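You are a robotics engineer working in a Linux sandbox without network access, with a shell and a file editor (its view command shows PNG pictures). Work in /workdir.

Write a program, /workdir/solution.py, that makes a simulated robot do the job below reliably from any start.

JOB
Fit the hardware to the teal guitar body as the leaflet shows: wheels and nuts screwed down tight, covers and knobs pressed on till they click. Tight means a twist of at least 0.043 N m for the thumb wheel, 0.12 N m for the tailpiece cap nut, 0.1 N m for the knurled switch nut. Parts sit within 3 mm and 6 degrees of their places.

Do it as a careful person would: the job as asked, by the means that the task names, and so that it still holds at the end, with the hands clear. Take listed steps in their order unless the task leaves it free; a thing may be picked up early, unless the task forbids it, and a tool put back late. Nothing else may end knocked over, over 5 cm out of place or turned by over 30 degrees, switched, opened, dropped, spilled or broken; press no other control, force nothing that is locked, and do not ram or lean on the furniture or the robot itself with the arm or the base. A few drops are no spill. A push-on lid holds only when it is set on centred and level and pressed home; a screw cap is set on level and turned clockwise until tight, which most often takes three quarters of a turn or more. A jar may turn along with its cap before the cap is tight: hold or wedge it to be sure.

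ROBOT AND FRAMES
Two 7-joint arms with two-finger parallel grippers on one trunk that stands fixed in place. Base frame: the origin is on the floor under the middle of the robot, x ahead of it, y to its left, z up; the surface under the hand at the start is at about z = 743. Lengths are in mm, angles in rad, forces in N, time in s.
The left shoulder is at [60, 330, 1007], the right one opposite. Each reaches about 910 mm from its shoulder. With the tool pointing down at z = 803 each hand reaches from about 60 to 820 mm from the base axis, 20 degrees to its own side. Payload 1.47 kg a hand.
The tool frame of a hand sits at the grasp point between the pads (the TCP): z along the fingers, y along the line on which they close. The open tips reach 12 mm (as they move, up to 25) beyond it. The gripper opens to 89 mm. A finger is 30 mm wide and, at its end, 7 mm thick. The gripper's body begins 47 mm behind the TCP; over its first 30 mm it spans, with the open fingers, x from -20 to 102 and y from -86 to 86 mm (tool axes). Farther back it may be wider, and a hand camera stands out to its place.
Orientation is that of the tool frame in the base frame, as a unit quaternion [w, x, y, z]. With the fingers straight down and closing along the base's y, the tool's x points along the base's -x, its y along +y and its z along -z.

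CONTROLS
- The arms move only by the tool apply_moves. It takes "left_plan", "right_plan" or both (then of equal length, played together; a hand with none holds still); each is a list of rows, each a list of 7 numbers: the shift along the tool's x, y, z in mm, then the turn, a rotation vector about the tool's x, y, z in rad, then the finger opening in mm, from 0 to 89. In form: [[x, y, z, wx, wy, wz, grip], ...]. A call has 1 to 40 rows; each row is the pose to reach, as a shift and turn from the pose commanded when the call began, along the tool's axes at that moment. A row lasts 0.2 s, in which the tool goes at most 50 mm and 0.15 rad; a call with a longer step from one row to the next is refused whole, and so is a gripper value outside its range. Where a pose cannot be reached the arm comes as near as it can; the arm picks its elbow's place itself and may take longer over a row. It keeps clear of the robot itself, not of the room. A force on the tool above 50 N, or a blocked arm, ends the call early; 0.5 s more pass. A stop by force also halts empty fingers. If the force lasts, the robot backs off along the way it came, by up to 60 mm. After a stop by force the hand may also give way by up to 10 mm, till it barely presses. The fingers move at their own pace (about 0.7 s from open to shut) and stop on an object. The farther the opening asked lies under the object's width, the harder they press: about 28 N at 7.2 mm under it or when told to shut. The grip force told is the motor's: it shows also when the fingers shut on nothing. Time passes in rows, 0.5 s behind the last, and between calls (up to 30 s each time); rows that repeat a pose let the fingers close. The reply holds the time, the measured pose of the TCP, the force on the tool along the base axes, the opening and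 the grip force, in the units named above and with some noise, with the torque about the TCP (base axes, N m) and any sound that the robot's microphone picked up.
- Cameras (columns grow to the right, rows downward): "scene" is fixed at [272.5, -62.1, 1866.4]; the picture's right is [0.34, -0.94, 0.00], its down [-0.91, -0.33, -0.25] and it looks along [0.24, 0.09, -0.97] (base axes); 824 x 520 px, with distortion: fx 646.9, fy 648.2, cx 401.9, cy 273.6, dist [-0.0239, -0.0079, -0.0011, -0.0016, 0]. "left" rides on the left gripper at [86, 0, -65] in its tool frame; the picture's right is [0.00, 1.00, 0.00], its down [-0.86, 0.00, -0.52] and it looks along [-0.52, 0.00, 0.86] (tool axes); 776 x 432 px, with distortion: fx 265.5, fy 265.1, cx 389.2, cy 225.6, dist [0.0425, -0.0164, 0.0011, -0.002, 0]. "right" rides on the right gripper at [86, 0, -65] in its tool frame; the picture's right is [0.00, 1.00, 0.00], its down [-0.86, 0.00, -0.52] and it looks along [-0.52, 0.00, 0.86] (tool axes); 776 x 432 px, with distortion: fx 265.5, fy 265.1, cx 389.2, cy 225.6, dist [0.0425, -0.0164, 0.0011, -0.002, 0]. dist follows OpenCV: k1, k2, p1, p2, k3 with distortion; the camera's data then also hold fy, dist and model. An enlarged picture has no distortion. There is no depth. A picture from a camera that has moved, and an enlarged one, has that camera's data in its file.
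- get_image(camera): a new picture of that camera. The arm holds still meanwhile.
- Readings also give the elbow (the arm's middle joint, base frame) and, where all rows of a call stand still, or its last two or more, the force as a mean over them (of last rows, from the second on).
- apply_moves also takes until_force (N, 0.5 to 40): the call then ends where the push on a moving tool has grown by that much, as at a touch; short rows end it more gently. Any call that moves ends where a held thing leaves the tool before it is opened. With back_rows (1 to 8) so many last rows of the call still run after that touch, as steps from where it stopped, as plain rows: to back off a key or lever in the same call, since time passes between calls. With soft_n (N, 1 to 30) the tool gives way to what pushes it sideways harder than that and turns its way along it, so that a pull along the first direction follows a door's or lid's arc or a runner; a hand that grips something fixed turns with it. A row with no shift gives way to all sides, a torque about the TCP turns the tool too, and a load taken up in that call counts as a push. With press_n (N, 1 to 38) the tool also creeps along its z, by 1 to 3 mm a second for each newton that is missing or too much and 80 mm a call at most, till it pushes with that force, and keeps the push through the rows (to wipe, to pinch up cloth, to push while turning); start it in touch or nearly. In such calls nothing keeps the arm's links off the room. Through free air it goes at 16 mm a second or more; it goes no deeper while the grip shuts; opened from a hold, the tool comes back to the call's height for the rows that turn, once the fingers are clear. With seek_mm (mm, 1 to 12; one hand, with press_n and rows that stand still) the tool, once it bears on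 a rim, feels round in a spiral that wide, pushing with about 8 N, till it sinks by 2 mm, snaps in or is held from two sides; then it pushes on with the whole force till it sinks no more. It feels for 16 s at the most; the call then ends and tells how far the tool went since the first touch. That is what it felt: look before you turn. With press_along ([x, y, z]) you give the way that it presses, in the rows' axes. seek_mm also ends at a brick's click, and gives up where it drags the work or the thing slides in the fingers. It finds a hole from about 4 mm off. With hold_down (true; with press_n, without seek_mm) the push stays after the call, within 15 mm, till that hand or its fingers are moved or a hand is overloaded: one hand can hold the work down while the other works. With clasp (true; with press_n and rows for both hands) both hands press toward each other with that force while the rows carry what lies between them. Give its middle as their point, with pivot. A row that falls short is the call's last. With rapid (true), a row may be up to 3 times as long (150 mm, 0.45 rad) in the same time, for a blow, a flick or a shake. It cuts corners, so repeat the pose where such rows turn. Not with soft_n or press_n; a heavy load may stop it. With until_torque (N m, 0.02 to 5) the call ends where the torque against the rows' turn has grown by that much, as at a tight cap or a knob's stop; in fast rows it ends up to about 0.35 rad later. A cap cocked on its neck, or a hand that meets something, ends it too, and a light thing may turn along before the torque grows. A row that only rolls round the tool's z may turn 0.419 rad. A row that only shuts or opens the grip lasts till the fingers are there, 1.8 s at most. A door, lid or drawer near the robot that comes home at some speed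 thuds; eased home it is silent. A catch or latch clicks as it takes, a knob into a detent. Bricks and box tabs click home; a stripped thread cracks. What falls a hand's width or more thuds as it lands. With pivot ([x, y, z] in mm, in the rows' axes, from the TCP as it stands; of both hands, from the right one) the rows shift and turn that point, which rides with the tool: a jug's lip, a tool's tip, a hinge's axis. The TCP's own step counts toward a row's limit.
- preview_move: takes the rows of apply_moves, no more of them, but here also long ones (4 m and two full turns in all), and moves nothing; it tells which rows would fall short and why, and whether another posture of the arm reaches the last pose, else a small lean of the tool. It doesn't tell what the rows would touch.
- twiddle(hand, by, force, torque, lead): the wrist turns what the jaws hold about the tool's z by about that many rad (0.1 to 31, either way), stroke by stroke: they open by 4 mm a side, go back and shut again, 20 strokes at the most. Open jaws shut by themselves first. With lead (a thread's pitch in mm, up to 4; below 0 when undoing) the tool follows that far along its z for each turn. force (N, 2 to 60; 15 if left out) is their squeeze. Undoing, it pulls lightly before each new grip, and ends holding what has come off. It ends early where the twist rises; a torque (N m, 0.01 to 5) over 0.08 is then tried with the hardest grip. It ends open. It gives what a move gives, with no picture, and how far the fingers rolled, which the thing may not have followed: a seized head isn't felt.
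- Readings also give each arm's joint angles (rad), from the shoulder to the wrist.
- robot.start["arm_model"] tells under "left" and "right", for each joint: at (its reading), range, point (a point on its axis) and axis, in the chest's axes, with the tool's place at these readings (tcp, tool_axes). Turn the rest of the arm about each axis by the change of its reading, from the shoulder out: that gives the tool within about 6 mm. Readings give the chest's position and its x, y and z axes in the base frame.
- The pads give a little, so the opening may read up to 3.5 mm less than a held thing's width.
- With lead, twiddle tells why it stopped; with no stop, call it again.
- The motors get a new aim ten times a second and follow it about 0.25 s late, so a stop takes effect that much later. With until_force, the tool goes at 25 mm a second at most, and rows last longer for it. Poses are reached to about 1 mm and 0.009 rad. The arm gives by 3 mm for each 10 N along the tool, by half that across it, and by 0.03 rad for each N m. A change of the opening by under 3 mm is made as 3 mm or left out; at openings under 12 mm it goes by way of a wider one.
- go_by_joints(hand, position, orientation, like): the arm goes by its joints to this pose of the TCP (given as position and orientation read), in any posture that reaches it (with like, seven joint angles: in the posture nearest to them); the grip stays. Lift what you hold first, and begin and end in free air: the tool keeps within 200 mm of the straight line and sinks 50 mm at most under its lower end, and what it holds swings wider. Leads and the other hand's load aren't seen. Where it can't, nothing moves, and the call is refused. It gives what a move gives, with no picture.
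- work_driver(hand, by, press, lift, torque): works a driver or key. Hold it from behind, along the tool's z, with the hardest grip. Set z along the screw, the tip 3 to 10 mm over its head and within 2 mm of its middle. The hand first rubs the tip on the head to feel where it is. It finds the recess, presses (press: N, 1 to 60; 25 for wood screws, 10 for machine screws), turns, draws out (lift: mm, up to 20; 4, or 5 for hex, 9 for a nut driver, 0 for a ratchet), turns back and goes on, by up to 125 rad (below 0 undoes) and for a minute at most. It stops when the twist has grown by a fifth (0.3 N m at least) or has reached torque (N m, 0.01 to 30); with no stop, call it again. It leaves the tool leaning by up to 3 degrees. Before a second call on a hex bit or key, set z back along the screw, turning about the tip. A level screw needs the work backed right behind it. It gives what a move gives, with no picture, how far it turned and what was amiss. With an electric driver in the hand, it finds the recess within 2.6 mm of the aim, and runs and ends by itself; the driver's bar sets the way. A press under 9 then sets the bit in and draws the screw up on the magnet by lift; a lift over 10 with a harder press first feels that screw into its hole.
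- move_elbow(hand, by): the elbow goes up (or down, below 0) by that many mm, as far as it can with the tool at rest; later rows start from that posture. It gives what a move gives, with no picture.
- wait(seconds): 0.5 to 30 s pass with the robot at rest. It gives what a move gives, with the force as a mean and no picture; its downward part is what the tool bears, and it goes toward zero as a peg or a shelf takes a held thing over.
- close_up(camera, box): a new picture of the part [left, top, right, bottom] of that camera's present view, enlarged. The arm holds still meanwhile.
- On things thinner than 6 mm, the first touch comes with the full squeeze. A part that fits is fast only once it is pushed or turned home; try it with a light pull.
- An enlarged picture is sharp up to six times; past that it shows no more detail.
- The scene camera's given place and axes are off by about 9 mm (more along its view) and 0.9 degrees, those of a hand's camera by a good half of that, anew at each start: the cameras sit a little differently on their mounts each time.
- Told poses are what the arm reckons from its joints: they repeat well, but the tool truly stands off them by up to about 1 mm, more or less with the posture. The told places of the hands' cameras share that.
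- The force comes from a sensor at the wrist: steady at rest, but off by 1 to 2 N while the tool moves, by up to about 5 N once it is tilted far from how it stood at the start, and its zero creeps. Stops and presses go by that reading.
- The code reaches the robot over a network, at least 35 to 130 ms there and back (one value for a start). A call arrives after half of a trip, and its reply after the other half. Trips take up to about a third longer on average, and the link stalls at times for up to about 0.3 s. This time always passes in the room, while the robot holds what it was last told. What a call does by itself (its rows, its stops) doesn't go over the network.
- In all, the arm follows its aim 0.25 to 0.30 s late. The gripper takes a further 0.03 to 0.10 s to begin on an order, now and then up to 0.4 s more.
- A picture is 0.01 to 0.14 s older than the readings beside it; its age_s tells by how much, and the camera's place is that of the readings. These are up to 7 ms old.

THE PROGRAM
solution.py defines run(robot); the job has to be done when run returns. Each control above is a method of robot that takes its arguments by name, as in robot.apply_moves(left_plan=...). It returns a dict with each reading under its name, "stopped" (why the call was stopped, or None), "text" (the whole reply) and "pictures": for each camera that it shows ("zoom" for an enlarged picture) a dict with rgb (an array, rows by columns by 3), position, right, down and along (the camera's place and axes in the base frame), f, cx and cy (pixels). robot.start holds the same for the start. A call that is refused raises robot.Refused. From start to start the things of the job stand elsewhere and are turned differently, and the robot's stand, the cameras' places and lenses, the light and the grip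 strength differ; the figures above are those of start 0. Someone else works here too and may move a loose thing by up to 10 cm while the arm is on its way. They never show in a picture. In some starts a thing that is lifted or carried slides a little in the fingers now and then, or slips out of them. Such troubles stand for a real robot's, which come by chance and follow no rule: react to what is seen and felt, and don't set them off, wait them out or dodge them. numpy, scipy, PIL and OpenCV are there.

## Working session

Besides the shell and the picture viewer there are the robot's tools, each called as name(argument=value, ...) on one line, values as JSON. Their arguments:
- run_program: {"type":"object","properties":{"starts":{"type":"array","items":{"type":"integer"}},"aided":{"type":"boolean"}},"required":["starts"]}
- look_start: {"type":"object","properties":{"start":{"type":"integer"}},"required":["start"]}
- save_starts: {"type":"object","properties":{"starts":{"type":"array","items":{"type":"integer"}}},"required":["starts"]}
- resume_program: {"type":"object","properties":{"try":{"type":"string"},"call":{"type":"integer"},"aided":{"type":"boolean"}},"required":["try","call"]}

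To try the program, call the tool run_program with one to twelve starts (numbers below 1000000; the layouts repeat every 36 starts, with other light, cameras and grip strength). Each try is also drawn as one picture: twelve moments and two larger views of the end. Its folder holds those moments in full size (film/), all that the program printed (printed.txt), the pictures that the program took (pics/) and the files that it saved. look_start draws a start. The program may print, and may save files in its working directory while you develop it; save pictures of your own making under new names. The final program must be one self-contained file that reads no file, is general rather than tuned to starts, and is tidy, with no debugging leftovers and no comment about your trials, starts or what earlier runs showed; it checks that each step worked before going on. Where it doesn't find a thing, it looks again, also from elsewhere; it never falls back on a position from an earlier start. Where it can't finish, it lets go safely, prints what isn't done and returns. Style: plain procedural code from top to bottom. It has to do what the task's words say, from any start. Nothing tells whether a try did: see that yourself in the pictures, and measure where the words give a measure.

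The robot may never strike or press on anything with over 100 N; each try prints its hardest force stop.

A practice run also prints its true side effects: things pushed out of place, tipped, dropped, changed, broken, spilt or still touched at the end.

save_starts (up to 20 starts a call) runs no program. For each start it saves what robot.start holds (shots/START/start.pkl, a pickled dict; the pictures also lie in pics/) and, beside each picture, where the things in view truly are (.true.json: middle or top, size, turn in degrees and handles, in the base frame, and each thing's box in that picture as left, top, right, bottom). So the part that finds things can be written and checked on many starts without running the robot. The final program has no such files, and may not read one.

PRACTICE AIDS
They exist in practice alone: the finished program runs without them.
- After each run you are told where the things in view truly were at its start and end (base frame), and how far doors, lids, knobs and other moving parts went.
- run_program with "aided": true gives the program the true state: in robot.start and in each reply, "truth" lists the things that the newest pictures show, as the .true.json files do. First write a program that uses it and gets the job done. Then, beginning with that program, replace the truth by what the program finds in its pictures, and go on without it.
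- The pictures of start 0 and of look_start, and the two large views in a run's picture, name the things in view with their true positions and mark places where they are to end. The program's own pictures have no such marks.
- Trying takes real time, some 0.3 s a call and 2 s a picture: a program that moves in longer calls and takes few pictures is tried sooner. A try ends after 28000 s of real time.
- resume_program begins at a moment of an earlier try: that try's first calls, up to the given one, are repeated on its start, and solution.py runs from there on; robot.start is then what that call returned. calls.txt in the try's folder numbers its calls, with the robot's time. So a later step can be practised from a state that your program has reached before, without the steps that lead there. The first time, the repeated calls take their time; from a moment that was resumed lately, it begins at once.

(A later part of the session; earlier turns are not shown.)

```bash
cd /workdir; cat p3.py
```

```text
# ---------------------------------------------------------------- the robot

S = Bag()  # all that is known so far; run() fills it
HANDS = ("left", "right")
SHOULDER = {"left": np.array([60.0, 330, 1007]), "right": np.array([60.0, -330, 1007])}
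JOINT_SIGNS = {"left": np.array([-1, 1, -1, 1, -1, 1, -1]), "right": np.ones(7)}
FINGERS_DOWN = frame(turn=(0, np.pi, 0))
MOUNT_SLACK = np.array([5, 5, 5, 0.01, 0.01, 0.01])


class Setback(Exception):
    """A step did not work; its text says why."""


class NoWay(Setback):
    """The hand cannot get there; nothing has moved."""


class Stuck(Exception):
    """The job cannot go on; its text says why."""


def call(control, **arguments):
    try:
        reply = getattr(S.robot, control)(**arguments)
    except S.robot.Refused as why:
        S.aimed = dict(S.tool)
        raise Setback(f"the robot refused: {why}") from why
    if "left_position" in reply:
        S.readings = reply
        S.tool = {hand: tool_in(reply, hand) for hand in HANDS}
    S.clicks += any(line.startswith("heard") and ("snap" in line or "click" in line) for line in reply["text"].split("\n"))
    return reply


def tool_in(reply, hand):
    w, x, y, z = reply[hand + "_orientation"]
    return frame(reply[hand + "_position"], Rotation.from_quat([x, y, z, w]).as_rotvec())


def width(hand):
    return S.readings[hand + "_grip_width"]


def force_on(hand):
    return np.array(S.readings[hand + "_wrist_force"])


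def joint_angles(hand):
    return np.array(S.readings[hand + "_joint angles"])


def pointing_down(place, heading, pitch=0.0, roll=0.0):
    """A tool pose. The camera looks along heading; a positive pitch swings the fingers toward the camera's side."""
    return level(place, heading) @ FINGERS_DOWN @ frame(turn=(0, pitch, 0)) @ frame(turn=(roll, 0, 0))


def bearing(hand, T):
    return np.arctan2(*(T[:2, 3] - SHOULDER[hand][:2])[::-1])


def wrist_angle(hand, T):
    """The last joint's angle at T with the elbow up. It cannot pass half a turn."""
    return wrap(bearing(hand, T) - yaw_of(T) - np.pi)


def within_reach(hand, T, spare=15):
    """Whether the arm is long enough for T, and need not reach across close in front of the trunk."""
    to_wrist = T[:3, 3] - 247 * T[:3, 2] - SHOULDER[hand]
    axial, across = to_wrist @ T[:3, 2], -np.sign(SHOULDER[hand][1]) * bearing(hand, T)
    return 100 < np.hypot(axial, norm(to_wrist - axial * T[:3, 2]) - 76) < 649 - spare and across < 1.3 - spare / 200


def spin_to(hand, start, goal):
    """The hand's turn about the vertical from where it is to the goal, the way round that the wrist allows."""
    wrist = joint_angles(hand)[6] * JOINT_SIGNS[hand][6]
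    spin = wrist + wrap(wrist_angle(hand, start) - wrist) - wrist_angle(hand, goal)
    return spin + wrap(bearing(hand, goal) - bearing(hand, start))


def between(A, B, step, spin=None):
    """Poses from A to B in rows of at most step mm, turning about the vertical by spin."""
    spin = wrap(yaw_of(B) - yaw_of(A)) if spin is None else spin
    rest = turn_of(inv(A) @ frame(turn=-spin * UP) @ B)
    n = int(max(1, np.ceil(norm(B[:3, 3] - A[:3, 3]) / step), np.ceil((abs(spin) + norm(rest)) / 0.135)))
    poses = []
    for share in np.arange(1, n + 1) / n:
        poses.append(frame(turn=share * spin * UP) @ A @ frame(turn=share * rest))
        poses[-1][:3, 3] = A[:3, 3] + share * (B[:3, 3] - A[:3, 3])
    return poses


def play(hand, poses, **options):
    """Take the tool through the poses. Returns the last reply; it ends at the first stop.

    Rows count from the pose last commanded, which the robot does not tell: S.aimed keeps track of it.
    """
    origin = S.aimed[hand]
    for first in range(0, len(poses), 40):
        steps = [inv(origin) @ T for T in poses[first:first + 40]]
        rows = [[*map(float, T[:3, 3]), *map(float, turn_of(T)), float(S.opening[hand])] for T in steps]
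        reply = call("apply_moves", **{hand + "_plan": rows}, **options)
        if reply["stopped"]:
            break
        origin = origin @ steps[-1]
    miss = inv(origin) @ S.tool[hand]
    if options and (reply["stopped"] or "press_n" in options):
        way = unit(steps[-1][:3, 3] if reply["stopped"] else np.array(options.get("press_along", UP)))
        S.aimed[hand] = origin @ frame(way * (way @ miss[:3, 3]))
    elif reply["stopped"] or norm(miss[:3, 3]) > 4 or norm(turn_of(miss)) > 0.04:
        S.aimed[hand] = S.tool[hand]
    else:
        share = 0 if options else 0.3 if norm(origin[:3, 3] - S.aimed[hand][:3, 3]) < 60 else 0.7
        S.aimed[hand] = origin @ frame(share * miss[:3, 3], share * turn_of(miss))
    return reply


def move(hand, goal, step=40, rest=0, **options):
    start = S.aimed[hand]
    return play(hand, between(start, goal, step, spin_to(hand, start, goal)) + [goal] * rest, **options)


def rise(hand, by, step=8):
    return move(hand, shifted(S.aimed[hand], by * UP), step)


def pause(hand, rows=2):
    aimed = S.aimed[hand]
    if not play(hand, [aimed] * rows)["stopped"]:
        S.aimed[hand] = aimed


def settle_on(hand, goal, within=0.8):
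    """Bring the tool to rest at the goal, a short way off. The arm skips tiny steps, so it hops to mend a miss."""
    poses = between(S.aimed[hand], goal, 12, spin_to(hand, S.aimed[hand], goal))
    for _ in range(4):
        if play(hand, poses + [goal])["stopped"]:
            raise Setback(f"the {hand} hand was stopped: {S.readings['stopped']}")
        miss = inv(goal) @ S.tool[hand]
        if norm(miss[:2, 3]) < within and norm(turn_of(miss)) < 0.012:
            return
        poses = between(S.aimed[hand], shifted(goal, 2 * UP), 12) + [goal]
    if norm(miss[:3, 3]) > 3 or norm(turn_of(miss)) > 0.04:
        raise Setback(f"the {hand} hand does not get where it should")


def set_opening(hand, opening):
    if opening != S.opening[hand]:
        S.opening[hand] = opening
        pause(hand, 1)


def lower(hand, by, force=3.0, step=2):
    """Go straight down, but stop at a touch. Tells whether there was one."""
    return move(hand, shifted(S.aimed[hand], -by * UP), step, until_force=force)["stopped"] is not None


def look(hand, points=None):
    """A picture from the hand's camera: all of its view, or a close-up that holds the points."""
    if points is None:
        picture = call("get_image", camera=hand)["pictures"][hand]
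    else:
        lens = S.lens[hand]
        lens.camera = S.tool[hand] @ S.mount[hand]
        pixels = project(lens, points)
        low, high = pixels.min(0).clip(0, lens.size), pixels.max(0).clip(0, lens.size)
        half = lens.size / 2 * np.clip(((high - low + 6) / lens.size).max(), 1 / 6, 1)
        middle = np.clip((low + high) / 2, half, lens.size - half)
        picture = call("close_up", camera=hand, box=[int(k) for k in (*(middle - half), *(middle + half))])["pictures"]["zoom"]
    return hand_view(hand, picture, S.tool[hand], width(hand))


def hand_view(hand, picture, tool, opening):
    """The camera's pose is taken from the tool's, so that what is seen and what is read agree."""
    view = view_of(picture)
    view.tool, view.blockers = tool, finger_solids(tool, opening)
    view.told = view.camera = tool @ S.mount[hand]
    return view


def corners_of(kind, T, margin):
    """Points that a close-up of the part should hold."""
    part = PARTS[kind]
    outline = footprint(kind, margin)
    return apply(T, np.concatenate([np.c_[outline, np.full(len(outline), z)] for z in (0, part.height)]))


def is_round(kind):
    return PARTS[kind].length == PARTS[kind].width


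def footprint(kind, margin=0.0):
    part = PARTS[kind]
    if is_round(kind):
        return circle(part.width / 2 + margin, 16)
    return oblong(part.length + 2 * margin, part.width + 2 * margin)


def underside(kind, margin=0.0):
    """Points round the rim of a part's underside, and along its middle or round its hub."""
    outline, shares = footprint(kind, margin), [0] if is_round(kind) else np.arange(12) / 12
    rim = np.array([a + (b - a) * share for a, b in zip(outline, np.roll(outline, 1, 0)) for share in shares])
    if kind == "thumb wheel":
        return np.r_[np.c_[rim, np.full(len(rim), 3)], np.c_[rim / 2, np.zeros(len(rim))]]
    return np.c_[np.r_[rim, rim * (1, 0)], np.zeros(2 * len(rim))]


# ---------------------------------------------------------------- what stands in the way

MAP_ORIGIN, MAP_SIZE = np.array([100, -650]), np.array([1000, 1450])  # one cell per mm


def table_z():
    return S.body[2, 3] - BODY_HEIGHT


def cells(points):
    return np.clip(np.rint(points[..., :2] - MAP_ORIGIN), 0, MAP_SIZE - 1).astype(np.int32)


def raise_map(heights, T, outline, top):
    ring = cells(apply(T, np.c_[outline, np.zeros(len(outline))]))
    low, high = ring.min(0), ring.max(0) + 1
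    patch = heights[low[0]:high[0], low[1]:high[1]]
    inside = cv2.fillPoly(np.zeros(patch.shape, np.uint8), [np.ascontiguousarray((ring - low)[:, ::-1])], 1)
    patch[inside > 0] = np.maximum(patch[inside > 0], top)


def ground_map():
    """Heights of what a part can lie on: table, mat, peg board and body."""
    heights = np.full(MAP_SIZE, table_z(), np.float32)
    for T, thing in ((S.mat, MAT), (S.board, BOARD)):
        if T is not None:
            raise_map(heights, T, oblong(thing.length, thing.width), table_z() + thing.height)
    floor = heights.copy()
    raise_map(heights, S.body, OUTLINE, S.body[2, 3])
    for at in CAVITIES:
        raise_map(floor, S.body, oblong(*CAVITY) + at, S.body[2, 3] - CAVITY_DEPTH)
    return np.where(floor > table_z() + 20, floor, heights)


def obstacle_map(without=None, with_loose=True):
    """Heights of everything that is known, but for one part or all loose ones."""
    if S.body is None:
        return np.full(MAP_SIZE, 850, np.float32)
    heights = ground_map()
    for at, fitting in FITTINGS.items():
        if fitting.solids:
            raise_map(heights, S.body, circle(7.2) + at, S.body[2, 3] + 2.5)
            raise_map(heights, S.body, circle(6 if at == SWITCH else 4) + at, S.body[2, 3] + fitting.edges[:, 2].max() + 1)
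    for at in PEGS if S.board is not None else []:
        raise_map(heights, S.board, circle(3) + at, table_z() + BOARD.height + 5)
    for part in S.fitted + (S.loose if with_loose else []):
        if part is not without:
            T = pose_of(part)
            top = corners_of(part.kind, T, 0)[:, 2].max()
            if part.kind == "tailpiece":
                raise_map(heights, T, oblong(61, 18), top)
                top -= 7
            raise_map(heights, T, footprint(part.kind), top)
    if S.leaflet is not None:
        depth = LEAFLET.height * np.sin(LEAFLET.lean)
        for x in np.arange(0, depth, 5):
            strip = oblong(depth + 60 - x, LEAFLET.width + 16) + ((depth + 60 + x) / 2 - 8, 0)
            raise_map(heights, S.leaflet, strip, table_z() + (x + 5) / np.tan(LEAFLET.lean))
    heights[:, cells(np.array([0, S.wall - 8]))[1]:] = 2000
    return heights


def pose_of(part):
    return part.pose if part.on_body is None else S.body @ part.on_body


def widened(heights, margin):
    return cv2.dilate(heights, cv2.getStructuringElement(cv2.MORPH_ELLIPSE, (2 * margin + 1,) * 2))


def gripper_points(opening):
    """Points spread over the undersides of the gripper's boxes, and up the wrist."""
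    points = []
    for x0, x1, y0, y1, z0, z1 in gripper_boxes(opening):
        step = 3.5 if z1 > 0 else 9
        xs, ys = (np.linspace(a, b, 2 + int((b - a) / step)) for a, b in ((x0, x1), (y0, y1)))
        points += [(x, y, z1) for x in xs for y in ys] + [(x, y, z0) for x in (x0, x1) for y in (y0, y1)]
    return np.array(points)


def headroom(heights, T, points):
    """How far the points, carried by T, could sink before they meet something."""
    points = apply(T, points)
    at = cells(points)
    return float((points[:, 2] - heights[at[:, 0], at[:, 1]]).min())


def carried_points(hand, opening):
    """Points over the gripper and what it holds."""
    points = [gripper_points(width(hand))]
    if S.held[hand] is None:
        return np.concatenate(points + [gripper_points(opening)])
    kind = S.held[hand].kind
    return np.concatenate(points + [apply(S.in_hand[hand], underside(kind)), corners_of(kind, S.in_hand[hand], 0)])


# ---------------------------------------------------------------- ways for the arm

def arm_at(hand, angles):
    """The joints' places and axes, and the tool's pose, at these joint angles."""
    model, T = S.arm_model[hand], S.chest
    places, axes = [], []
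    for point, axis, angle in zip(np.array(model["point"]), np.array(model["axis"]), angles - model["at"]):
        places.append(apply(T, point))
        axes.append(T[:3, :3] @ axis)
        T = T @ frame(point, axis * angle) @ frame(-point)
    return np.array(places), np.array(axes), T @ frame(model["tcp"], turn_of(np.transpose(model["tool_axes"])))


def wall_gap(places, axes):
    """How far the housings of elbow and wrist stand off the wall."""
    return S.wall - max(places[3, 1] + 75 * abs(axes[3, 1]) + 55, places[5, 1] + 60 * abs(axes[5, 1]) + 45)


UNDER_WRIST = np.c_[np.concatenate([circle(radius, 16) for radius in (20, 45, 70, 95)]), np.full(64, -62)]


def rehearse(hand, poses, heights):
    """The least gap to the wall as the arm follows the poses, and its last joint angles; None if it cannot."""
    angles = joint_angles(hand)
    low, high = np.transpose(S.arm_model[hand]["range"]) + [[0.15], [-0.15]]
    low[4], high[4], low[5] = -2.3, 2.3, 0.12  # beyond these the wrist flips over
    low, high = np.minimum(low, angles - 0.03), np.maximum(high, angles + 0.03)
    gaps = []
    for goal in poses:
        if not within_reach(hand, goal, spare=4):
            return None
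        for _ in range(2):
            places, axes, T = arm_at(hand, angles)
            miss = np.r_[goal[:3, 3] - T[:3, 3], turn_of(goal @ inv(T))]
            angles = angles + pinv(np.c_[np.cross(axes, T[:3, 3] - places), axes].T) @ miss
        if (angles < low).any() or (angles > high).any():
            return None
        if tilt_of(goal) > 0.4 and headroom(heights, frame(places[5]), UNDER_WRIST) < 0:
            return None
        gaps.append(wall_gap(places, axes))
    return min(gaps), angles


# Each schedule lists stops: the place (start, halfway, goal) and the share of the hand's turn made by then.
SCHEDULES = ([(1, 0.5)], [(0, 1), (1, 1)], [(1, 0), (1, 1)], [(1, 0), (2, 0)])


def clear_heights(path, heights, points, slope):
    """For each pose of a path, a height that clears everything there; they change by slope mm a row at most."""
    needed = [max(T[2, 3] + 10 - headroom(heights, T, points) for T in [A] + between(A, B, 12))
              for A, B in zip(path, path[1:])]
    needed = np.maximum([needed[0]] + needed, needed + [needed[-1]])
    rows = np.arange(len(path))
    return (needed - slope * abs(rows[:, None] - rows)).max(1)


def way_to(hand, goal, heights, points, below):
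    """Poses that rise clear of everything, cross to above the goal and come down on it; or None.

    A part is carried slowly and low, so that it comes to no harm if it falls.
    """
    start, laden = S.aimed[hand], S.held[hand] is not None
    spin = spin_to(hand, start, goal)
    rest = turn_of(inv(start) @ frame(turn=-spin * UP) @ goal)
    middle = (start[:3, 3] + goal[:3, 3]) / 2
    least_gap = min(15, wall_gap(*arm_at(hand, joint_angles(hand))[:2]) - 3)
    ways = []
    for detour in (0, 70, 140):
        places = [start[:3, 3], middle + detour * unit(np.r_[500, SHOULDER[hand][1] / 2, middle[2]] - middle), goal[:3, 3]]
        for schedule in SCHEDULES:
            stops = [(0, 0), *schedule, (2, 1)]
            poses = [frame(turn=share * spin * UP) @ start @ frame(turn=share * rest) for _, share in stops]
            poses = [shifted(T, places[k] - T[:3, 3]) for T, (k, _) in zip(poses, stops)]
            legs = zip(poses, poses[1:], np.diff([share for _, share in stops]) * spin)
            path = [start] + [T for A, B, turn in legs for T in between(A, B, 22 if laden else 45, turn)]
            zs = np.maximum(clear_heights(path, heights, points, 22 if laden else 0), min(start[2, 3], goal[2, 3]))
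            path = [shifted(T, (z - T[2, 3] if laden else max(0, z - T[2, 3])) * UP) for T, z in zip(path, zs)]
            ascent = between(start, path[0], 20) if abs(path[0][2, 3] - start[2, 3]) > 1 else []
            descent = between(path[-1], goal, 20) if abs(path[-1][2, 3] - goal[2, 3]) > 1 else []
            outcome = rehearse(hand, ascent + path[1:] + descent + [shifted(goal, -below * UP)], heights) if zs.max() < 1300 else None
            if outcome is not None and outcome[0] > least_gap:
                cost = max(zs.max(), min(start[2, 3], goal[2, 3]) + 40) + 2 * len(path) + 3 * max(0, 35 - outcome[0])
                ways.append((cost + 60 * abs(outcome[1][2]), ascent, path[1:] + descent))
        if ways and min(len(ascent) for _, ascent, _ in ways) < 7:
            break
    return min(ways, key=lambda way: way[0])[1:] if ways else None


def travel(hand, goals, opening=None, below=0):
    """Go to the first of the goals to which there is a way, with room to go on that far below. Tells which it is."""
    opening = S.opening[hand] if opening is None else opening
    heights, points = widened(obstacle_map(), 10), carried_points(hand, opening)
    if S.held[hand] is not None:
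        heights = np.maximum(heights, table_z() + 14)  # in case a part lies where none is known
    for k, goal in enumerate(goals):
        way = way_to(hand, goal, heights, points, below)
        if way is not None:
            break
    else:
        raise NoWay(f"the {hand} hand has no free way")
    ascent, onward = way
    if opening != S.opening[hand] and ascent:
        play(hand, ascent)
        ascent = []
    S.opening[hand] = opening
    reply = play(hand, ascent + onward + [goal] * 2)
    if reply["stopped"]:
        raise Setback(f"the {hand} hand was stopped on its way: {reply['stopped']}")
    if norm(S.tool[hand][:3, 3] - goal[:3, 3]) > 6 or norm(turn_of(inv(goal) @ S.tool[hand])) > 0.06:
        raise Setback(f"the {hand} hand does not get where it should")
    return k


def any_heading(hand, place, pitch=0.0):
    """Tool poses at a place, the one with the wrist in the middle of its range first."""
    ahead = bearing(hand, frame(place)) + np.pi
    return [pointing_down(place, ahead + turn, pitch) for turn in (0, 0.8, 1.6, -0.8)]


def is_twisted(hand, drift=1.0):
    """Whether the arm is in a posture from which straight moves may not bring it back."""
    angles = joint_angles(hand)
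    return abs(angles[2]) > drift or abs(angles[4]) > 2.4 or angles[5] < 0.05 or not within_reach(hand, S.tool[hand], 3)


def swing_elbow(hand, swing):
    """The elbow drifts round as the hand turns here and there. Bring it back over the shoulder, or that far beside."""
    goals = any_heading(hand, (490, SHOULDER[hand][1] / 2, 1020))
    if is_twisted(hand, 1.4):
        rise(hand, max(0, 1020 - S.aimed[hand][2, 3]), step=20)
    else:
        travel(hand, goals)
    x, y, z, w = Rotation.from_matrix(goals[0][:3, :3]).as_quat()
    call("go_by_joints", hand=hand, position=goals[0][:3, 3].tolist(), orientation=[w, x, y, z],
         like=[0.37 - swing, -0.06, swing, 1.95, 0, 1.25, 0])
    S.aimed[hand] = S.tool[hand]


def park(hand):
    """Put the hand out of the other's way, high above its own side of the table."""
    place = np.array([430, SHOULDER[hand][1], 1270])
    if norm(S.tool[hand][:3, 3] - place) > 20:
        if is_twisted(hand):
            swing_elbow(hand, 0)
        travel(hand, any_heading(hand, place))


def other(hand):
    return "left" if hand == "right" else "right"


def use(hand):
    park(other(hand))
    S.body = S.body_by.get(hand, S.body)
    if is_twisted(hand, 0.6) and S.held[hand] is None:
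        swing_elbow(hand, 0)
```

```bash
cd /workdir; cat p5.py
```

```text
# ---------------------------------------------------------------- finding the parts

PEDESTALS = {"switch ring": 7, "switch nut": 5}  # how high these two stand on the peg board
FAINT = ("saddle bridge", "tailpiece")  # bright metal with chamfers: their edges show poorly


def is_small(kind):
    return PARTS[kind].length < 50


def is_upright(kind):
    return PARTS[kind].upright == kind


def on_side(kind):
    return kind.endswith("side")


def kinds_to_tell_apart(small):
    """The kinds that may be lying about; one that has gone missing on its side and head, too.

    Knobs are told apart by colour, after their shape is found. The switch nut looks the same on its head.
    """
    kinds = [kind.replace("black", "gold").replace("switch nut on its head", "switch nut") for kind, part in PARTS.items()
             if is_small(kind) == small and still_loose(part.upright) and (is_upright(kind) or part.upright == S.missing)]
    return list(dict.fromkeys(kinds))


def new_part(kind, pose, clearness, on_body=None):
    return Bag(kind=kind, pose=pose, clearness=clearness, on_body=on_body)


def covers(part, place, margin):
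    x, y, _ = apply(inv(pose_of(part)), place)
    size = PARTS[part.kind]
    return abs(x) < size.length / 2 + margin and abs(y) < size.width / 2 + margin


def bearing_map(kind):
    """Heights of what a part of this kind may lie on."""
    return obstacle_map(with_loose=False) if PARTS[kind].upright == S.missing else ground_map()


def on_pedestal(kind, z):
    return kind in PEDESTALS and abs(z - table_z() - BOARD.height - PEDESTALS[kind]) < 0.5


def levels_under(kind, T, heights):
    """The heights at which a part may rest there."""
    at = cells(apply(T, underside(kind, 2)))
    levels = []
    for z in np.unique(heights[at[:, 0], at[:, 1]]):
        if z < table_z() + 75 and not (levels and z < levels[-1] + 1.5):
            levels.append(float(z))
    if kind in PEDESTALS and any(abs(z - table_z() - BOARD.height) < 0.5 for z in levels):
        levels.append(table_z() + BOARD.height + PEDESTALS[kind])
    return levels


def resting(kind, place, yaw, heights):
    """The pose in which a part comes to rest at a place, leaning on whatever lies under it."""
    points = underside(kind, -0.5)
    at = cells(apply(level((*place, 0), yaw), points))
    under = heights[at[:, 0], at[:, 1]] - points[:, 2]
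    slope_x, slope_y, z = linprog(UP, -np.c_[points[:, :2], np.ones(len(points))], -under, bounds=(None, None)).x
    return level((*place, z), yaw) @ frame(turn=(np.arctan(slope_y), -np.arctan(slope_x), 0))


def ways_to_rest(view, kind, T, heights):
    """Poses in which a part may rest that looks as if it lay level at T, at or near a step in the ground."""
    face, eye, poses = PARTS[kind].face * UP, view.camera[:3, 3], []
    sight = apply(T, face) - eye
    for doubt in ((0, 0), *circle(2.5, 4)):
        rest = T
        for _ in range(2):
            rest = resting(kind, rest[:2, 3] + doubt, yaw_of(T), heights)
            top = apply(rest, face)
            rest = shifted(rest, eye + sight * (top[2] - eye[2]) / sight[2] - top)
        fits = tilt_of(rest) < 0.6 and abs(rest[2, 3] - T[2, 3]) < 3 + 0.3 * PARTS[kind].length
        if fits and not any(abs(one[2, 3] - rest[2, 3]) + 20 * norm(one[:3, 2] - rest[:3, 2]) < 1.2 for one in poses):
            poses.append(rest)
    return poses


def clearness(view, kind, T):
    """How well a close-up shows a part at T. What a busy background would match by chance does not count."""
    shape, within = PARTS[kind].shape, 0.4 if kind in FAINT else 0.25
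    share, count = agreement(view, shape, T, within)
    if share > 0.4:
        chance = np.median([agreement(view, shape, T @ frame((*off, 0)), within)[0] for off in circle(2.6, 5)])
        share -= max(0, chance - 0.25)
    return share * min(1, count / 0.6 / max(1, len(telling(facing_edges(view, shape, T)))))


def settled(views, kind, T, lift, tilt):
    """A part's pose settled on close-ups, as (clearness, kind, pose). It may lie that much higher or more tilted."""
    turns = (1e-4, 0.15, 0.1) if on_side(kind) else (tilt, tilt, 1e-4 if is_round(kind) else 0.1)
    T = fit(views, PARTS[kind].shape, T, (5, 5, lift, *turns), (2, 1.5, 1, 0.8, 0.6, 0.5, 0.4))
    return np.mean([clearness(view, kind, T) for view in views]), kind, T


def sightings(view, kind, near, radius, any_way):
    """The ways in which a part of this kind could lie near that pose in a close-up, as (clearness, kind, pose).

    A part on its side is turned about as at that pose, unless it may lie any way round.
    """
    size, heights, found = PARTS[kind], bearing_map(kind), []
    around = near[:2, 3] if on_side(kind) else None
    fans = [[0]] if is_round(kind) else [yaw_of(near) + np.arange(-0.3, 0.31, 0.03)]
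    if on_side(kind) and any_way:
        fans = np.linspace(-np.pi, np.pi, 64, endpoint=False).reshape(8, 8)
    (x, y, _), half = near[:3, 3], radius + max(size.length, size.width) / 2 + size.height + 4
    for z in levels_under(kind, near, heights):
        flat = flattened(view, z, (x - half, x + half, y - half, y + half), 0.5 if is_small(kind) else 0.7)
        matches = [candidates(flat, size.shape, size.face, yaws, 8, 0.15, around) for yaws in fans]
        for T in sum(([T for _, T in some if apart(T, near) < radius][:2] for some in matches), []):
            if levels_under(kind, T, heights) == [z] or on_pedestal(kind, z) or on_side(kind):
                found.append(settled([view], kind, T, 0.6, 0.004))
            else:
                found += [settled([view], kind, rest, 0.6, 0.04) for rest in ways_to_rest(view, kind, T, heights)]
    return found


def likeliest(views, found):
    """The part that the best of some sightings stands for; None if it is not clear enough."""
    share, kind, T = max(found, key=lambda one: one[0], default=(0, None, None))
    if share < 0.52:
        return None
    if "knob" in kind:
        spots = np.c_[circle(10.5 if is_round(kind) else 4), np.full(32, PARTS[kind].height - 0.6)]
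        red, _, blue = np.median([colour_at(view, T, spots) for view in views], axis=0)
        kind = ("gold " if (red - blue) / (red + blue + 20) > 0.38 else "black ") + kind.split(" ", 1)[1]
    return new_part(kind, T, share)


def in_sight(heights, place, eye):
    return headroom(heights, np.eye(4), np.linspace(place, eye, 80)) > 0


def hand_for(place):
    return "left" if place[1] > 90 else "right"


def views_around(part):
    """Close-ups of a loose part from up to three sides."""
    middle = apply(part.pose, PARTS[part.kind].height / 2 * UP)
    hand, ground, heights, views = hand_for(middle), widened(ground_map(), 7), widened(obstacle_map(), 10), []
    ahead, points = bearing(hand, part.pose) + np.pi, gripper_points(89)
    use(hand)
    for turns in ((2.1, 1.7, 2.5, 1.3), (0, 0.4, -0.4, 0.8, -0.8), (-2.1, -1.7, -2.5, -1.3)):
        goals = [pointing_down(middle, ahead + turn, pitch) @ frame((0, 0, -75)) for pitch in (0, -0.3, 0.3, 0.6) for turn in turns]
        goals = [shifted(T, max(0, 15 - headroom(heights, T, points)) * UP) for T in goals]
        goals = [T for T in goals if within_reach(hand, T) and T[2, 3] < middle[2] + 160
                 and in_sight(ground, part.pose[:3, 3] + 4 * UP, (T @ S.mount[hand])[:3, 3])]
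        try:
            travel(hand, goals, opening=89)
        except NoWay:
            continue
        views.append(look(hand, corners_of(part.kind, part.pose, 18)))
    return views


def holes_show(views, kind, T):
    """How well the views show the holes of a part at T, from -0.5 to 0.5. They tell which way round it lies."""
    shape = PARTS[kind].shape
    holes = Bag(edges=shape.edges[(shape.edges[:, 6:9] == shape.edges[:, 9:12]).all(1)], solids=shape.solids)
    shares = [share for share, count in (agreement(view, holes, T, 0.4) for view in views) if count]
    return np.mean(shares) - 0.5 if shares else 0


def examine(part):
    """From one side, a fallen part is easily mistaken. Look at it from several, and note what is there, if anything."""
    views, guesses = views_around(part), []
    for view, kind in product(views, kinds_to_tell_apart(is_small(part.kind))):
        if len(views) > 1 or is_upright(kind):
            guesses += sorted(sightings(view, kind, part.pose, 20, True), key=lambda one: -one[0])[:3]
    found = [settled(views, kind, T, 1.5, 0.1) for share, kind, T in guesses if share > 0.4]
    seen = likeliest(views, [(share + 0.4 * holes_show(views, kind, T), kind, T) for share, kind, T in found if share > 0.5])
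    if seen is None or is_known(seen):
        return None
    S.loose.append(seen)
    return seen


def matches_in(flat, kind):
    """Where a flattened wide picture looks like a part of this kind, as (score, pose)."""
    size, small = PARTS[kind], is_small(kind)
    yaws = [0] if is_round(kind) else np.arange(0, np.pi, 0.2 if small else 0.07)
    if not on_side(kind):
        return candidates(flat, size.shape, size.face, yaws, 20, 0.48 if small else 0.4)
    found, half, step = [], 70, round(80 / flat.cell)
    for i, j in np.argwhere(cv2.dilate(flat.valid.astype(np.uint8), np.ones((step, step)))[::step, ::step]):
        x, y = flat.origin + flat.cell * step * np.array([i, j])
        tile = flattened(flat.view, flat.z, (x - half, x + half, y - half, y + half), flat.cell)
        found += [(score, T) for score, T in candidates(tile, size.shape, size.face, yaws, 3, 0.4, (x, y))
                  if abs(T[:2, 3] - (x, y)).max() < 45]
    return found


def spots_in(view):
    """Where a wide picture may show a part, as (kind, pose): the table first, there long parts first, the likeliest first."""
    (x, y, z), spots = view.camera[:3, 3], []
    reach = 1.1 * (z - table_z())
    box = (max(x - reach, 150), min(x + reach, 920), max(y - reach, -560), min(y + reach, S.wall - 20))
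    ground = ground_map()
    for height in (table_z(), S.body[2, 3]):
        flat = flattened(view, height, box, 1.2)
        for kind in kinds_to_tell_apart(False) + kinds_to_tell_apart(True):
            spots += [(height, is_small(kind), -score, kind, T) for score, T in matches_in(flat, kind)
                      if abs(ground[tuple(cells(T[:3, 3]))] - height) < 20]
    return [spot[3:] for spot in sorted(spots, key=lambda spot: spot[:3])]


def explained(view, kind, T):
    """Whether something known accounts for what the view shows at this spot."""
    place, eye = apply(T, PARTS[kind].face * UP), view.camera[:3, 3]
    for part in S.loose + S.fitted:
        top = pose_of(part)[2, 3] + PARTS[part.kind].face
        if covers(part, eye + (place - eye) * (top - eye[2]) / (place[2] - eye[2]), 5):
            return True
    if S.leaflet is not None:
        x, y, _ = apply(inv(S.leaflet), place)
        if x > 0 and abs(y) < LEAFLET.width / 2:
            return True
    on_body = apply(inv(S.body), place)
    return on_body[2] > -20 and any(norm(on_body[:2] - at) < 9 for at in FITTINGS if at not in CAVITIES)


def still_loose(kind):
    """How many parts of this kind must be lying about."""
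    taken = S.fitted + [part for part in S.held.values() if part is not None]
    return sum(step.kind == kind for step in STEPS) - sum(PARTS[part.kind].upright == kind for part in taken)


def forget(part):
    S.loose = [one for one in S.loose if one is not part]


def is_known(part):
    return any(covers(one, part.pose[:3, 3], 0) for one in S.loose + S.fitted)


def survey(hand):
    """Note the surroundings and every loose part that the hand's camera sees from where it is."""
    view = look(hand)
    note_surroundings(view)
    spots, finds = [], []
    for kind, T in spots_in(view):
        if not explained(view, kind, T) and not any(small == is_small(kind) and apart(T, there) < 14 for small, there in spots):
            spots.append((is_small(kind), T))
            close = look(hand, corners_of(kind, T, 14))
            found = [sightings(close, one, T, 16, True) for one in kinds_to_tell_apart(is_small(kind))]
            part = likeliest([close], sum(found, []))
            if part is not None and not is_known(part):
                S.loose.append(part)
                finds.append(part)
    if S.missing:
        for part in finds:
            forget(part)
        for part in sorted(finds, key=lambda part: -part.clearness):
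            if not all_found([S.missing]) or part.clearness > 0.75:
                examine(part)
    for kind in KINDS:
        for part in loose(kind)[still_loose(kind):]:
            if part.clearness < 0.75 or not is_upright(part.kind):
                forget(part)


def loose(kind):
    """The loose parts of this kind that are known, the clearest first."""
    return sorted((part for part in S.loose if PARTS[part.kind].upright == kind), key=lambda part: -part.clearness)


VIEWPOINTS = {"right": [(400, -210), (620, -210), (620, 20)], "left": [(640, 150), (650, 310), (430, 300)]}
MORE_VIEWPOINTS = [(380, 130, 1010), (540, 260, 960), (380, -20, 1010), (380, -300, 1010), (540, -280, 960), (660, -100, 960)]


def search(places, found):
    """Survey from one place after another, till found() says that it is enough."""
    for x, y, z in places:
        if found():
            break
        place = np.clip(x, 380, 660), np.clip(y, -330, S.wall - 190), z
        hand = hand_for(place)
        use(hand)
        try:
            travel(hand, any_heading(hand, place, pitch=0.3), opening=89)
        except NoWay:
            continue
        survey(hand)


def all_found(kinds=KINDS):
    return all(len(loose(kind)) >= still_loose(kind) for kind in kinds)


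def find(kind):
    """A loose part of this kind. If one is missing, look for it: around where it was lost, then all over."""
    if not all_found([kind]) and not S.searched_in_vain:
        S.missing = kind
        x, y = S.lost_at
        places = [(x + dx, y + dy, 960) for dx, dy in ((0, 0), (70, -70), (-70, 70))]
        places += [(x, y, 1010) for hand in HANDS for x, y in VIEWPOINTS[hand]] + MORE_VIEWPOINTS
        search(places, lambda: all_found([kind]))
        if not all_found([kind]):
            S.searched_in_vain = True
            raise Setback(f"a {kind} is missing")
    if not loose(kind):
        raise Stuck(f"the {kind} is not to be found")
    return max(loose(kind), key=lambda part: part.pose[2, 3] > S.body[2, 3] - 20)  # one on the body may be in the way
```

```bash
cd /workdir; cat p6.py
```

```text
# ---------------------------------------------------------------- taking a part

def grip_pose(kind, turn, pitch, roll, tips, offset=0):
    """The tool in the part's frame. A pitched hand takes the part near the low corner of its pads."""
    T = pointing_down((0, 0, 0), turn, pitch, roll)
    most = 11.5 if PARTS[kind].face < 7 and not is_upright(kind) else 7
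    pads = apply(T, (-np.clip(30 * pitch, -most, most), 0, tip_reach(GRIPS[kind].width)))
    return shifted(T, apply(level((0, 0, 0), turn), (offset, 0, tips)) - pads)


def turns_of(kind):
    """Turns about its own axis that leave a part looking the same."""
    return np.arange(0, 2 * np.pi, np.pi / 12 if is_round(kind) else np.pi)


def strain(hand, T, rise):
    """What it costs the arm to work at T and up to rise above it; None if it cannot."""
    angle = wrist_angle(hand, T)
    if abs(angle) > 2.5 or not within_reach(hand, T) or not within_reach(hand, shifted(T, rise * UP), spare=10):
        return None
    return 4 * abs(angle + 0.4 * (hand == "left"))


def seat_turns(hand, step, in_hand, heights):
    """The turns at which the hand can bring the part to its seat, as (cost, turn), the best first."""
    points, found = gripper_points(GRIPS[step.kind].width + 8), []
    for turn in turns_of(step.kind):
        T = S.body @ level((*step.at, step.taken - 0.5), turn) @ inv(in_hand)
        cost = strain(hand, T, step.entry + 30 - step.taken)
        if cost is not None and headroom(heights, T, points) > 0.3:
            found.append((cost, turn))
    return sorted(found)


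def righting(kind, in_hand):
    """The tool's lean that brings a held part nearest to upright, as (the part's tilt then, the lean)."""
    poses = [pointing_down((0, 0, 0), 0, pitch) for pitch in ([np.arcsin(in_hand[0, 2])] if is_upright(kind) else [-0.5, 0.95])]
    return min(((np.arccos(np.clip(top_of(kind, T @ in_hand)[2], -1, 1)), T) for T in poses), key=lambda one: one[0])


def sequel_cost(hand, kind, step, turn, pitch, heights):
    """What it costs to seat the part after such a grasp, or to right it if it has fallen; None if that cannot be."""
    in_hand = inv(grip_pose(kind, turn, pitch, 0, GRIPS[kind].low + 1))
    if is_upright(kind):
        seats = seat_turns(hand, step, in_hand, heights)
        return seats[0][0] + 150 * abs(pitch) if seats else None
    gain = np.arccos(PARTS[kind].rest[2, 2]) - righting(kind, in_hand)[0]
    return 150 * (1.5 - gain) + 30 * (pitch < 0)


def shifts_of(kind, pitch):
    """Rolls and offsets that may get the fingers past a neighbour."""
    if is_small(kind):
        return [(0, offset) for offset in ((0,) if pitch else (0, 5, -5, 9, -9))]
    return [(roll, offset) for roll in (0, 0.12, -0.12, 0.24, -0.24) for offset in (0, 12, -12, 24, -24)]


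def grasps(hand, part, step):
    """The ways for this hand to take the part so that it can go on with it, the best first."""
    kind, grip, found = part.kind, GRIPS[part.kind], []
    around, top = obstacle_map(without=part), apply(part.pose, PARTS[kind].face * UP)
    maps = {margin: widened(around, margin) for margin in (1, 2, 4, 7)}
    choices = [(maps[margin], grip.width + gap, np.r_[gripper_points(grip.width + gap), gripper_points(grip.width)], cost)
               for margin, gap, cost in ((7, 14, 0), (4, 12, 6), (2, 8, 16), (1, 5, 40))]
    for pitch in (0, 0.15, -0.15, 0.3, -0.3, 0.45, -0.45, 0.6, -0.6) + (() if is_upright(kind) else (0.8, 0.95)):
        if is_upright(kind) and sum(grasp.cost < 150 * abs(pitch) for grasp in found) > 5:
            break
        sequels = [sequel_cost(hand, kind, step, turn, pitch, maps[2]) for turn in (0, np.pi)]
        for turn, sequel in zip(turns_of(kind), cycle(sequels)):
            options = []
            for roll, offset in shifts_of(kind, pitch) if sequel is not None else []:
                tool = part.pose @ grip_pose(kind, turn, pitch, roll, grip.low, offset)
                if (cost := strain(hand, tool, 70)) is None:
                    continue
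                cost += 100 * (not in_sight(around, top + 2 * UP, (tool @ S.mount[hand])[:3, 3] + 10 * UP))
                for heights, opening, points, tightness in choices:
                    rise = max(0, 0.8 - headroom(heights, tool, points))
                    if rise <= grip.high - grip.low:
                        options.append(Bag(cost=cost + sequel + 400 * abs(roll) + 2 * abs(offset) + tightness + 5 * rise,
                                           turn=turn, pitch=pitch, opening=round(opening + 25 * abs(roll), 1),
                                           tool=grip_pose(kind, turn, pitch, roll, grip.low + rise, offset)))
            found += sorted(options, key=lambda grasp: grasp.cost)[:1]
    return sorted(found, key=lambda grasp: grasp.cost)[:10]


def above(part, grasp, gap):
    """The grasp's tool pose, drawn up till the finger tips are gap above the part."""
    return shifted(pose_of(part) @ grasp.tool, (PARTS[part.kind].height - GRIPS[part.kind].low + gap) * UP)


def lose(part, place):
    """Note that a part has to be looked for, around this place first."""
    forget(part)
    S.lost_at, S.searched_in_vain = place[:2], False


def see_again(hand, part, radius):
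    """Correct a loose part's pose from close by, and tell by how much."""
    view = look(hand, corners_of(part.kind, part.pose, radius))
    share, kind, T = settled([view], part.kind, part.pose, 0.6, 0.04)
    found = [(share - 0.1, kind, T)]
    if share < 0.62 or tilt_of(part.pose) < 0.15:  # a part that leans is not searched anew while it lies as it lay
        found += sightings(view, part.kind, part.pose, radius, False)
    seen = likeliest([view], found)
    if seen is None or seen.kind != part.kind:
        lose(part, part.pose[:3, 3])
        raise Setback(f"the {part.kind} is not where it was")
    change = inv(part.pose) @ seen.pose
    part.pose, part.clearness = seen.pose, max(seen.clearness, part.clearness)
    return norm(change[:3, 3]) + PARTS[part.kind].length / 2 * norm(turn_of(change))


def approach(part, step):
    """Bring the hand that suits best above the part. Tells the hand and its grasp."""
    options = {hand: grasps(hand, part, step) for hand in HANDS}
    able = [hand for hand in HANDS if options[hand]]
    able.sort(key=lambda hand: options[hand][0].cost + 12 * (hand == "left"))
    for swing, hand in product((None, 0, 0.35, -0.3), able):
        use(hand)
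        try:
            if swing is not None:
                swing_elbow(hand, swing)
            k = travel(hand, [above(part, grasp, 40) for grasp in options[hand]], options[hand][0].opening + 10, below=50)
        except NoWay:
            continue
        return hand, options[hand][k]
    lose(part, part.pose[:3, 3])
    raise Setback(f"no hand can get at the {part.kind}")


def take(part, step):
    """Pick the part up. Tells with which hand."""
    for _ in range(4):
        hand, grasp = approach(part, step)
        if see_again(hand, part, 14) < 7:
            break
    else:
        raise Setback(f"the {part.kind} does not lie still")
    grip, S.opening[hand] = GRIPS[part.kind], grasp.opening
    settle_on(hand, above(part, grasp, 4), within=1.5)
    if see_again(hand, part, 7) > 5:
        raise Setback(f"the {part.kind} has moved")
    settle_on(hand, above(part, grasp, 2))
    z = (part.pose @ grasp.tool)[2, 3]
    for _ in range(2):
        if S.aimed[hand][2, 3] - z < 0.3 or not lower(hand, S.aimed[hand][2, 3] - z):
            break
    else:
        rise(hand, min(1.2, (grip.high - grip.low) / 2))
    if S.tool[hand][2, 3] - z > grip.high - grip.low + 1.2:
        lose(part, part.pose[:3, 3])
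        raise Setback(f"a finger met something beside the {part.kind}")
    set_opening(hand, round(grip.width - 8, 1))
    pause(hand)
    if abs(width(hand) - grip.width + 0.5) > 2.5:
        shut = width(hand)
        set_opening(hand, grasp.opening)
        raise Setback(f"the fingers shut to {shut:.1f} mm, which is not the {part.kind}")
    in_hand = inv(grip_pose(part.kind, 0 if is_round(part.kind) else grasp.turn, grasp.pitch, 0, 0))
    in_hand[:3, 3] = apply(inv(S.tool[hand]), part.pose[:3, 3]) * (1, 0, 1)
    forget(part)
    S.held[hand], S.in_hand[hand] = part, in_hand
    if rise(hand, 20, step=5)["stopped"]:
        raise Setback(f"the {part.kind} did not come up")
    return hand


def check_hold(hand):
    """Make sure that the part is still between the fingers."""
    part = S.held[hand]
    if width(hand) < GRIPS[part.kind].width - 4.5:
        S.held[hand] = None
        lose(part, S.tool[hand][:3, 3])
        raise Setback(f"the {part.kind} has slipped out of the fingers")


def let_go(hand):
    part, S.held[hand] = S.held[hand], None
    lose(part, S.tool[hand][:3, 3])
    set_opening(hand, round(GRIPS[part.kind].width + 8, 1))


def top_of(kind, T):
    """The way in which the top of a part points."""
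    return (T @ PARTS[kind].rest)[:3, 2]


def note_other_way_up(nut):
    """The switch nut looks the same from both sides, but only its underside takes the thread."""
    if on_side(nut.kind):
        nut.pose = nut.pose @ frame(turn=np.pi * UP)
    else:
        nut.kind = "switch nut on its head"


def lay_aside(hand):
    """Lay the held part on a bare stretch of the body's top. A fallen part is tipped toward upright on the way."""
    part, in_hand = S.held[hand], S.in_hand[hand]
    heights, points, goals = widened(obstacle_map(), 8), carried_points(hand, S.opening[hand]), []
    lean, middle = righting(part.kind, in_hand)[1], in_hand @ frame(PARTS[part.kind].height / 2 * UP)
    for at in CLEARINGS:
        for turn in np.arange(0, 2 * np.pi, np.pi / 6):
            T = level((0, 0, 0), turn) @ lean
            T = shifted(T, apply(S.body, (*at, 0)) - (T @ middle)[:3, 3])
            height = -headroom(heights, T, points)
            if (cost := strain(hand, shifted(T, height * UP), 50)) is not None:
                goals.append((cost + 10 * height, shifted(T, (height + 10) * UP)))
    travel(hand, [T for _, T in sorted(goals, key=lambda goal: goal[0])[:16]], below=10)
    for _ in range(2):
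        lower(hand, 12)
    check_hold(hand)
    T, top = S.tool[hand] @ middle, top_of(part.kind, S.tool[hand] @ in_hand)
    let_go(hand)
    rise(hand, 35)
    laid = new_part(PARTS[part.kind].upright, level((*T[:2, 3], S.body[2, 3]), yaw_of(T)), part.clearness)
    if is_upright(part.kind):
        S.loose.append(laid)
    else:
        S.missing = laid.kind
        seen = examine(laid)
        if seen is not None and seen.kind.startswith("switch nut") and top @ top_of(seen.kind, seen.pose) < 0:
            note_other_way_up(seen)


# ---------------------------------------------------------------- seating a part

def note_shift(hand, T, least):
    """If this arm finds the body that far from where it lay, it has been moved, and that holds for both arms."""
    change = inv(S.body_by[hand]) @ T
    if norm(change[:2, 3]) + 100 * abs(yaw_of(change)) > least:
        S.body_by = {one: B @ level((*change[:2, 3], 0), yaw_of(change)) for one, B in S.body_by.items()}


def see_body(hand):
    """Correct the body's pose, as this arm reckons it, from a wide picture. Tells whether it lies about where it lay."""
    view, shape, found = look(hand), body_shape(), []
    view.blockers += held_solids(hand)
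    for reaches in ((3, 2, 1.5, 1, 0.8), (8, 6, 5, 4, 3, 2, 1.5, 1, 0.8)):
        T = fit([view], shape, S.body_by[hand], (3, 3, 0.4, 0.001, 0.001, 0.02), reaches)
        found.append((agreement(view, shape, T)[0], T))
    share, T = max(found, key=lambda one: one[0])
    S.body_share = share
    S.body = T if share > 0.45 else S.body_by[hand]
    note_shift(hand, S.body, 2.5)
    return share > 0.45


def follow_body(hand):
    """Look for the body from high above, in case it has been moved."""
    note_shift(hand, find_body(hand), 4)
    S.body = S.body_by[hand]


def held_solids(hand):
    part = S.held[hand]
    if part is None:
        return []
    size = PARTS[part.kind]
    hull = loft(footprint(part.kind, 0.8), [(1, -0.8), (1, size.height + 0.5)], spacing=99)
    return carried(hull, S.tool[hand] @ S.in_hand[hand]).solids


def see_in_hand(hand, view):
    """Correct the held part's pose in the fingers. It may have slid or tipped between the pads."""
    kind = S.held[hand].kind
    shape, spin = PARTS[kind].shape, 1e-4 if is_round(kind) else 0.02
    expected = view.tool @ S.in_hand[hand]
    T = fit([view], shape, expected, (2, 0.6, 0.4, 0.01, 0.03, spin), (1.2, 1, 0.8, 0.6, 0.5, 0.4))
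    share = agreement(view, shape, T)[0]
    if share < 0.55 or apart(T, expected) > 1.2:
        found = [(share, T)]
        for z in (0, -3, -6, 3):
            nearby = np.array([expected @ frame((x, 0, z), (0, tip, 0)) for x in np.arange(-12, 12.1, 0.4)
                               for tip in np.arange(-0.4, 0.41, 0.05)])
            T = fit([view], shape, best_of(view, shape, nearby, 2), (3, 0.6, 3, 0.03, 0.1, spin), (1.2, 1, 0.8, 0.6, 0.5, 0.4))
            found.append((agreement(view, shape, T)[0], T))
        share, T = max(found, key=lambda one: one[0])
    S.last_share = share
    if share < 0.45:
        raise Setback(f"the {kind} does not sit in the fingers as it should")
    S.in_hand[hand] = inv(view.tool) @ T


def aim(hand, step):
    """Measure the held part and its seat in one close-up."""
    check_hold(hand)
    seat = S.body @ level((*step.at, 0), yaw_of(inv(S.body) @ S.tool[hand] @ S.in_hand[hand]))
    view = look(hand, np.r_[corners_of(step.kind, S.tool[hand] @ S.in_hand[hand], 5), corners_of(step.kind, seat, 3)])
    see_in_hand(hand, view)
    view.blockers += held_solids(hand)
    S.body = fit([view], body_shape(), S.body, (0.6, 0.6, 0.1, 2e-4, 2e-4, 2e-4), (1, 0.8, 0.6, 0.5))


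def over_seat(hand, step, turn, z, off=(0, 0)):
    """The tool pose that holds the part's underside z above the body at its seat."""
    return S.body @ level((*np.add(step.at, off), z), turn) @ inv(S.in_hand[hand])


def held_height(hand):
    return apply(inv(S.body), (S.tool[hand] @ S.in_hand[hand])[:3, 3])[2]


def bring(hand, step):
    """Carry the part to above its seat. Tells how it is turned there."""
    for attempt in range(2):
        turns = [turn for _, turn in seat_turns(hand, step, S.in_hand[hand], widened(obstacle_map(), 2))][:10]
        turn = turns[travel(hand, [over_seat(hand, step, turn, step.entry + 12) for turn in turns])]
        check_hold(hand)
        if see_body(hand) or attempt:
            return turn
        follow_body(hand)


def ease_down(hand, step):
    """Lower the part on its seat and give way where the seat guides it. Tells whether the seat has taken it."""
    points, heights = gripper_points(GRIPS[step.kind].width + 8), obstacle_map()
    free, stalls = force_on(hand), 0
    for _ in range(7):
        before = held_height(hand)
        touched = lower(hand, min(before - step.home + 2, headroom(heights, S.tool[hand], points) - 0.5), force=3.5)
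        check_hold(hand)
        stalls += before - held_height(hand) < 0.8
        if not touched or stalls > (held_height(hand) > step.taken) or held_height(hand) < step.home + 0.7:
            break
        sideways = (force_on(hand) - free) * (1, 1, 0)
        if norm(sideways) > 2:
            move(hand, shifted(S.aimed[hand], 0.25 * sideways), until_force=10)
    return held_height(hand) < step.taken


def catch_thread(hand):
    """Give the held part a little turn clockwise and try it with a light pull. Tells whether the thread holds it."""
    start = S.aimed[hand]
    axis = frame((start @ S.in_hand[hand])[:3, 3])
    turns = [axis @ frame((0, 0, -0.5), -angle * UP) @ inv(axis) @ start for angle in np.arange(1, 6) * 0.12]
    play(hand, turns + turns[-1:], until_force=12)
    before = force_on(hand)
    rise(hand, 2.5 + 0.5 * max(0, before[2]))
    check_hold(hand)
    return force_on(hand)[2] < min(before[2], 0) - 2


NUDGES = [(0, 0), (0, 0), (0.5, 0), (-0.5, 0), (0, 0.5), (0, -0.5), (0.9, 0), (-0.9, 0)]


def seat(hand, step):
    """Set the held part on its seat, press it till it clicks if it is of that sort, and let go."""
    turn = bring(hand, step)
    aim(hand, step)
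    for nudge in NUDGES:
        settle_on(hand, over_seat(hand, step, turn, step.entry + 4), within=1.5)
        aim(hand, step)
        settle_on(hand, over_seat(hand, step, turn, step.entry + 1.5, nudge), within=0.4)
        if ease_down(hand, step) and (not step.thread or catch_thread(hand)):
            break
        if move(hand, shifted(S.aimed[hand], (step.entry + 4 - held_height(hand)) * UP), 3, until_force=12)["stopped"]:
            break  # the seat holds it after all
    else:
        if step.kind == "switch nut":
            note_other_way_up(S.held[hand])
        raise Setback(f"the {step.kind} does not go on")
    check_hold(hand)
    if step.clicks:
        press(hand, (15, 25))
    let_go(hand)
    rise(hand, 35)


def press(hand, forces):
    """Press straight down, harder and harder, till a click is heard."""
    start, clicks = S.tool[hand], S.clicks
    for force in forces:
        reply = play(hand, [S.aimed[hand]] * 6, press_n=force, press_along=[float(k) for k in -S.aimed[hand][2, :3]])
        if S.clicks > clicks or reply["stopped"] or start[2, 3] - S.tool[hand][2, 3] > 12:
            break
```

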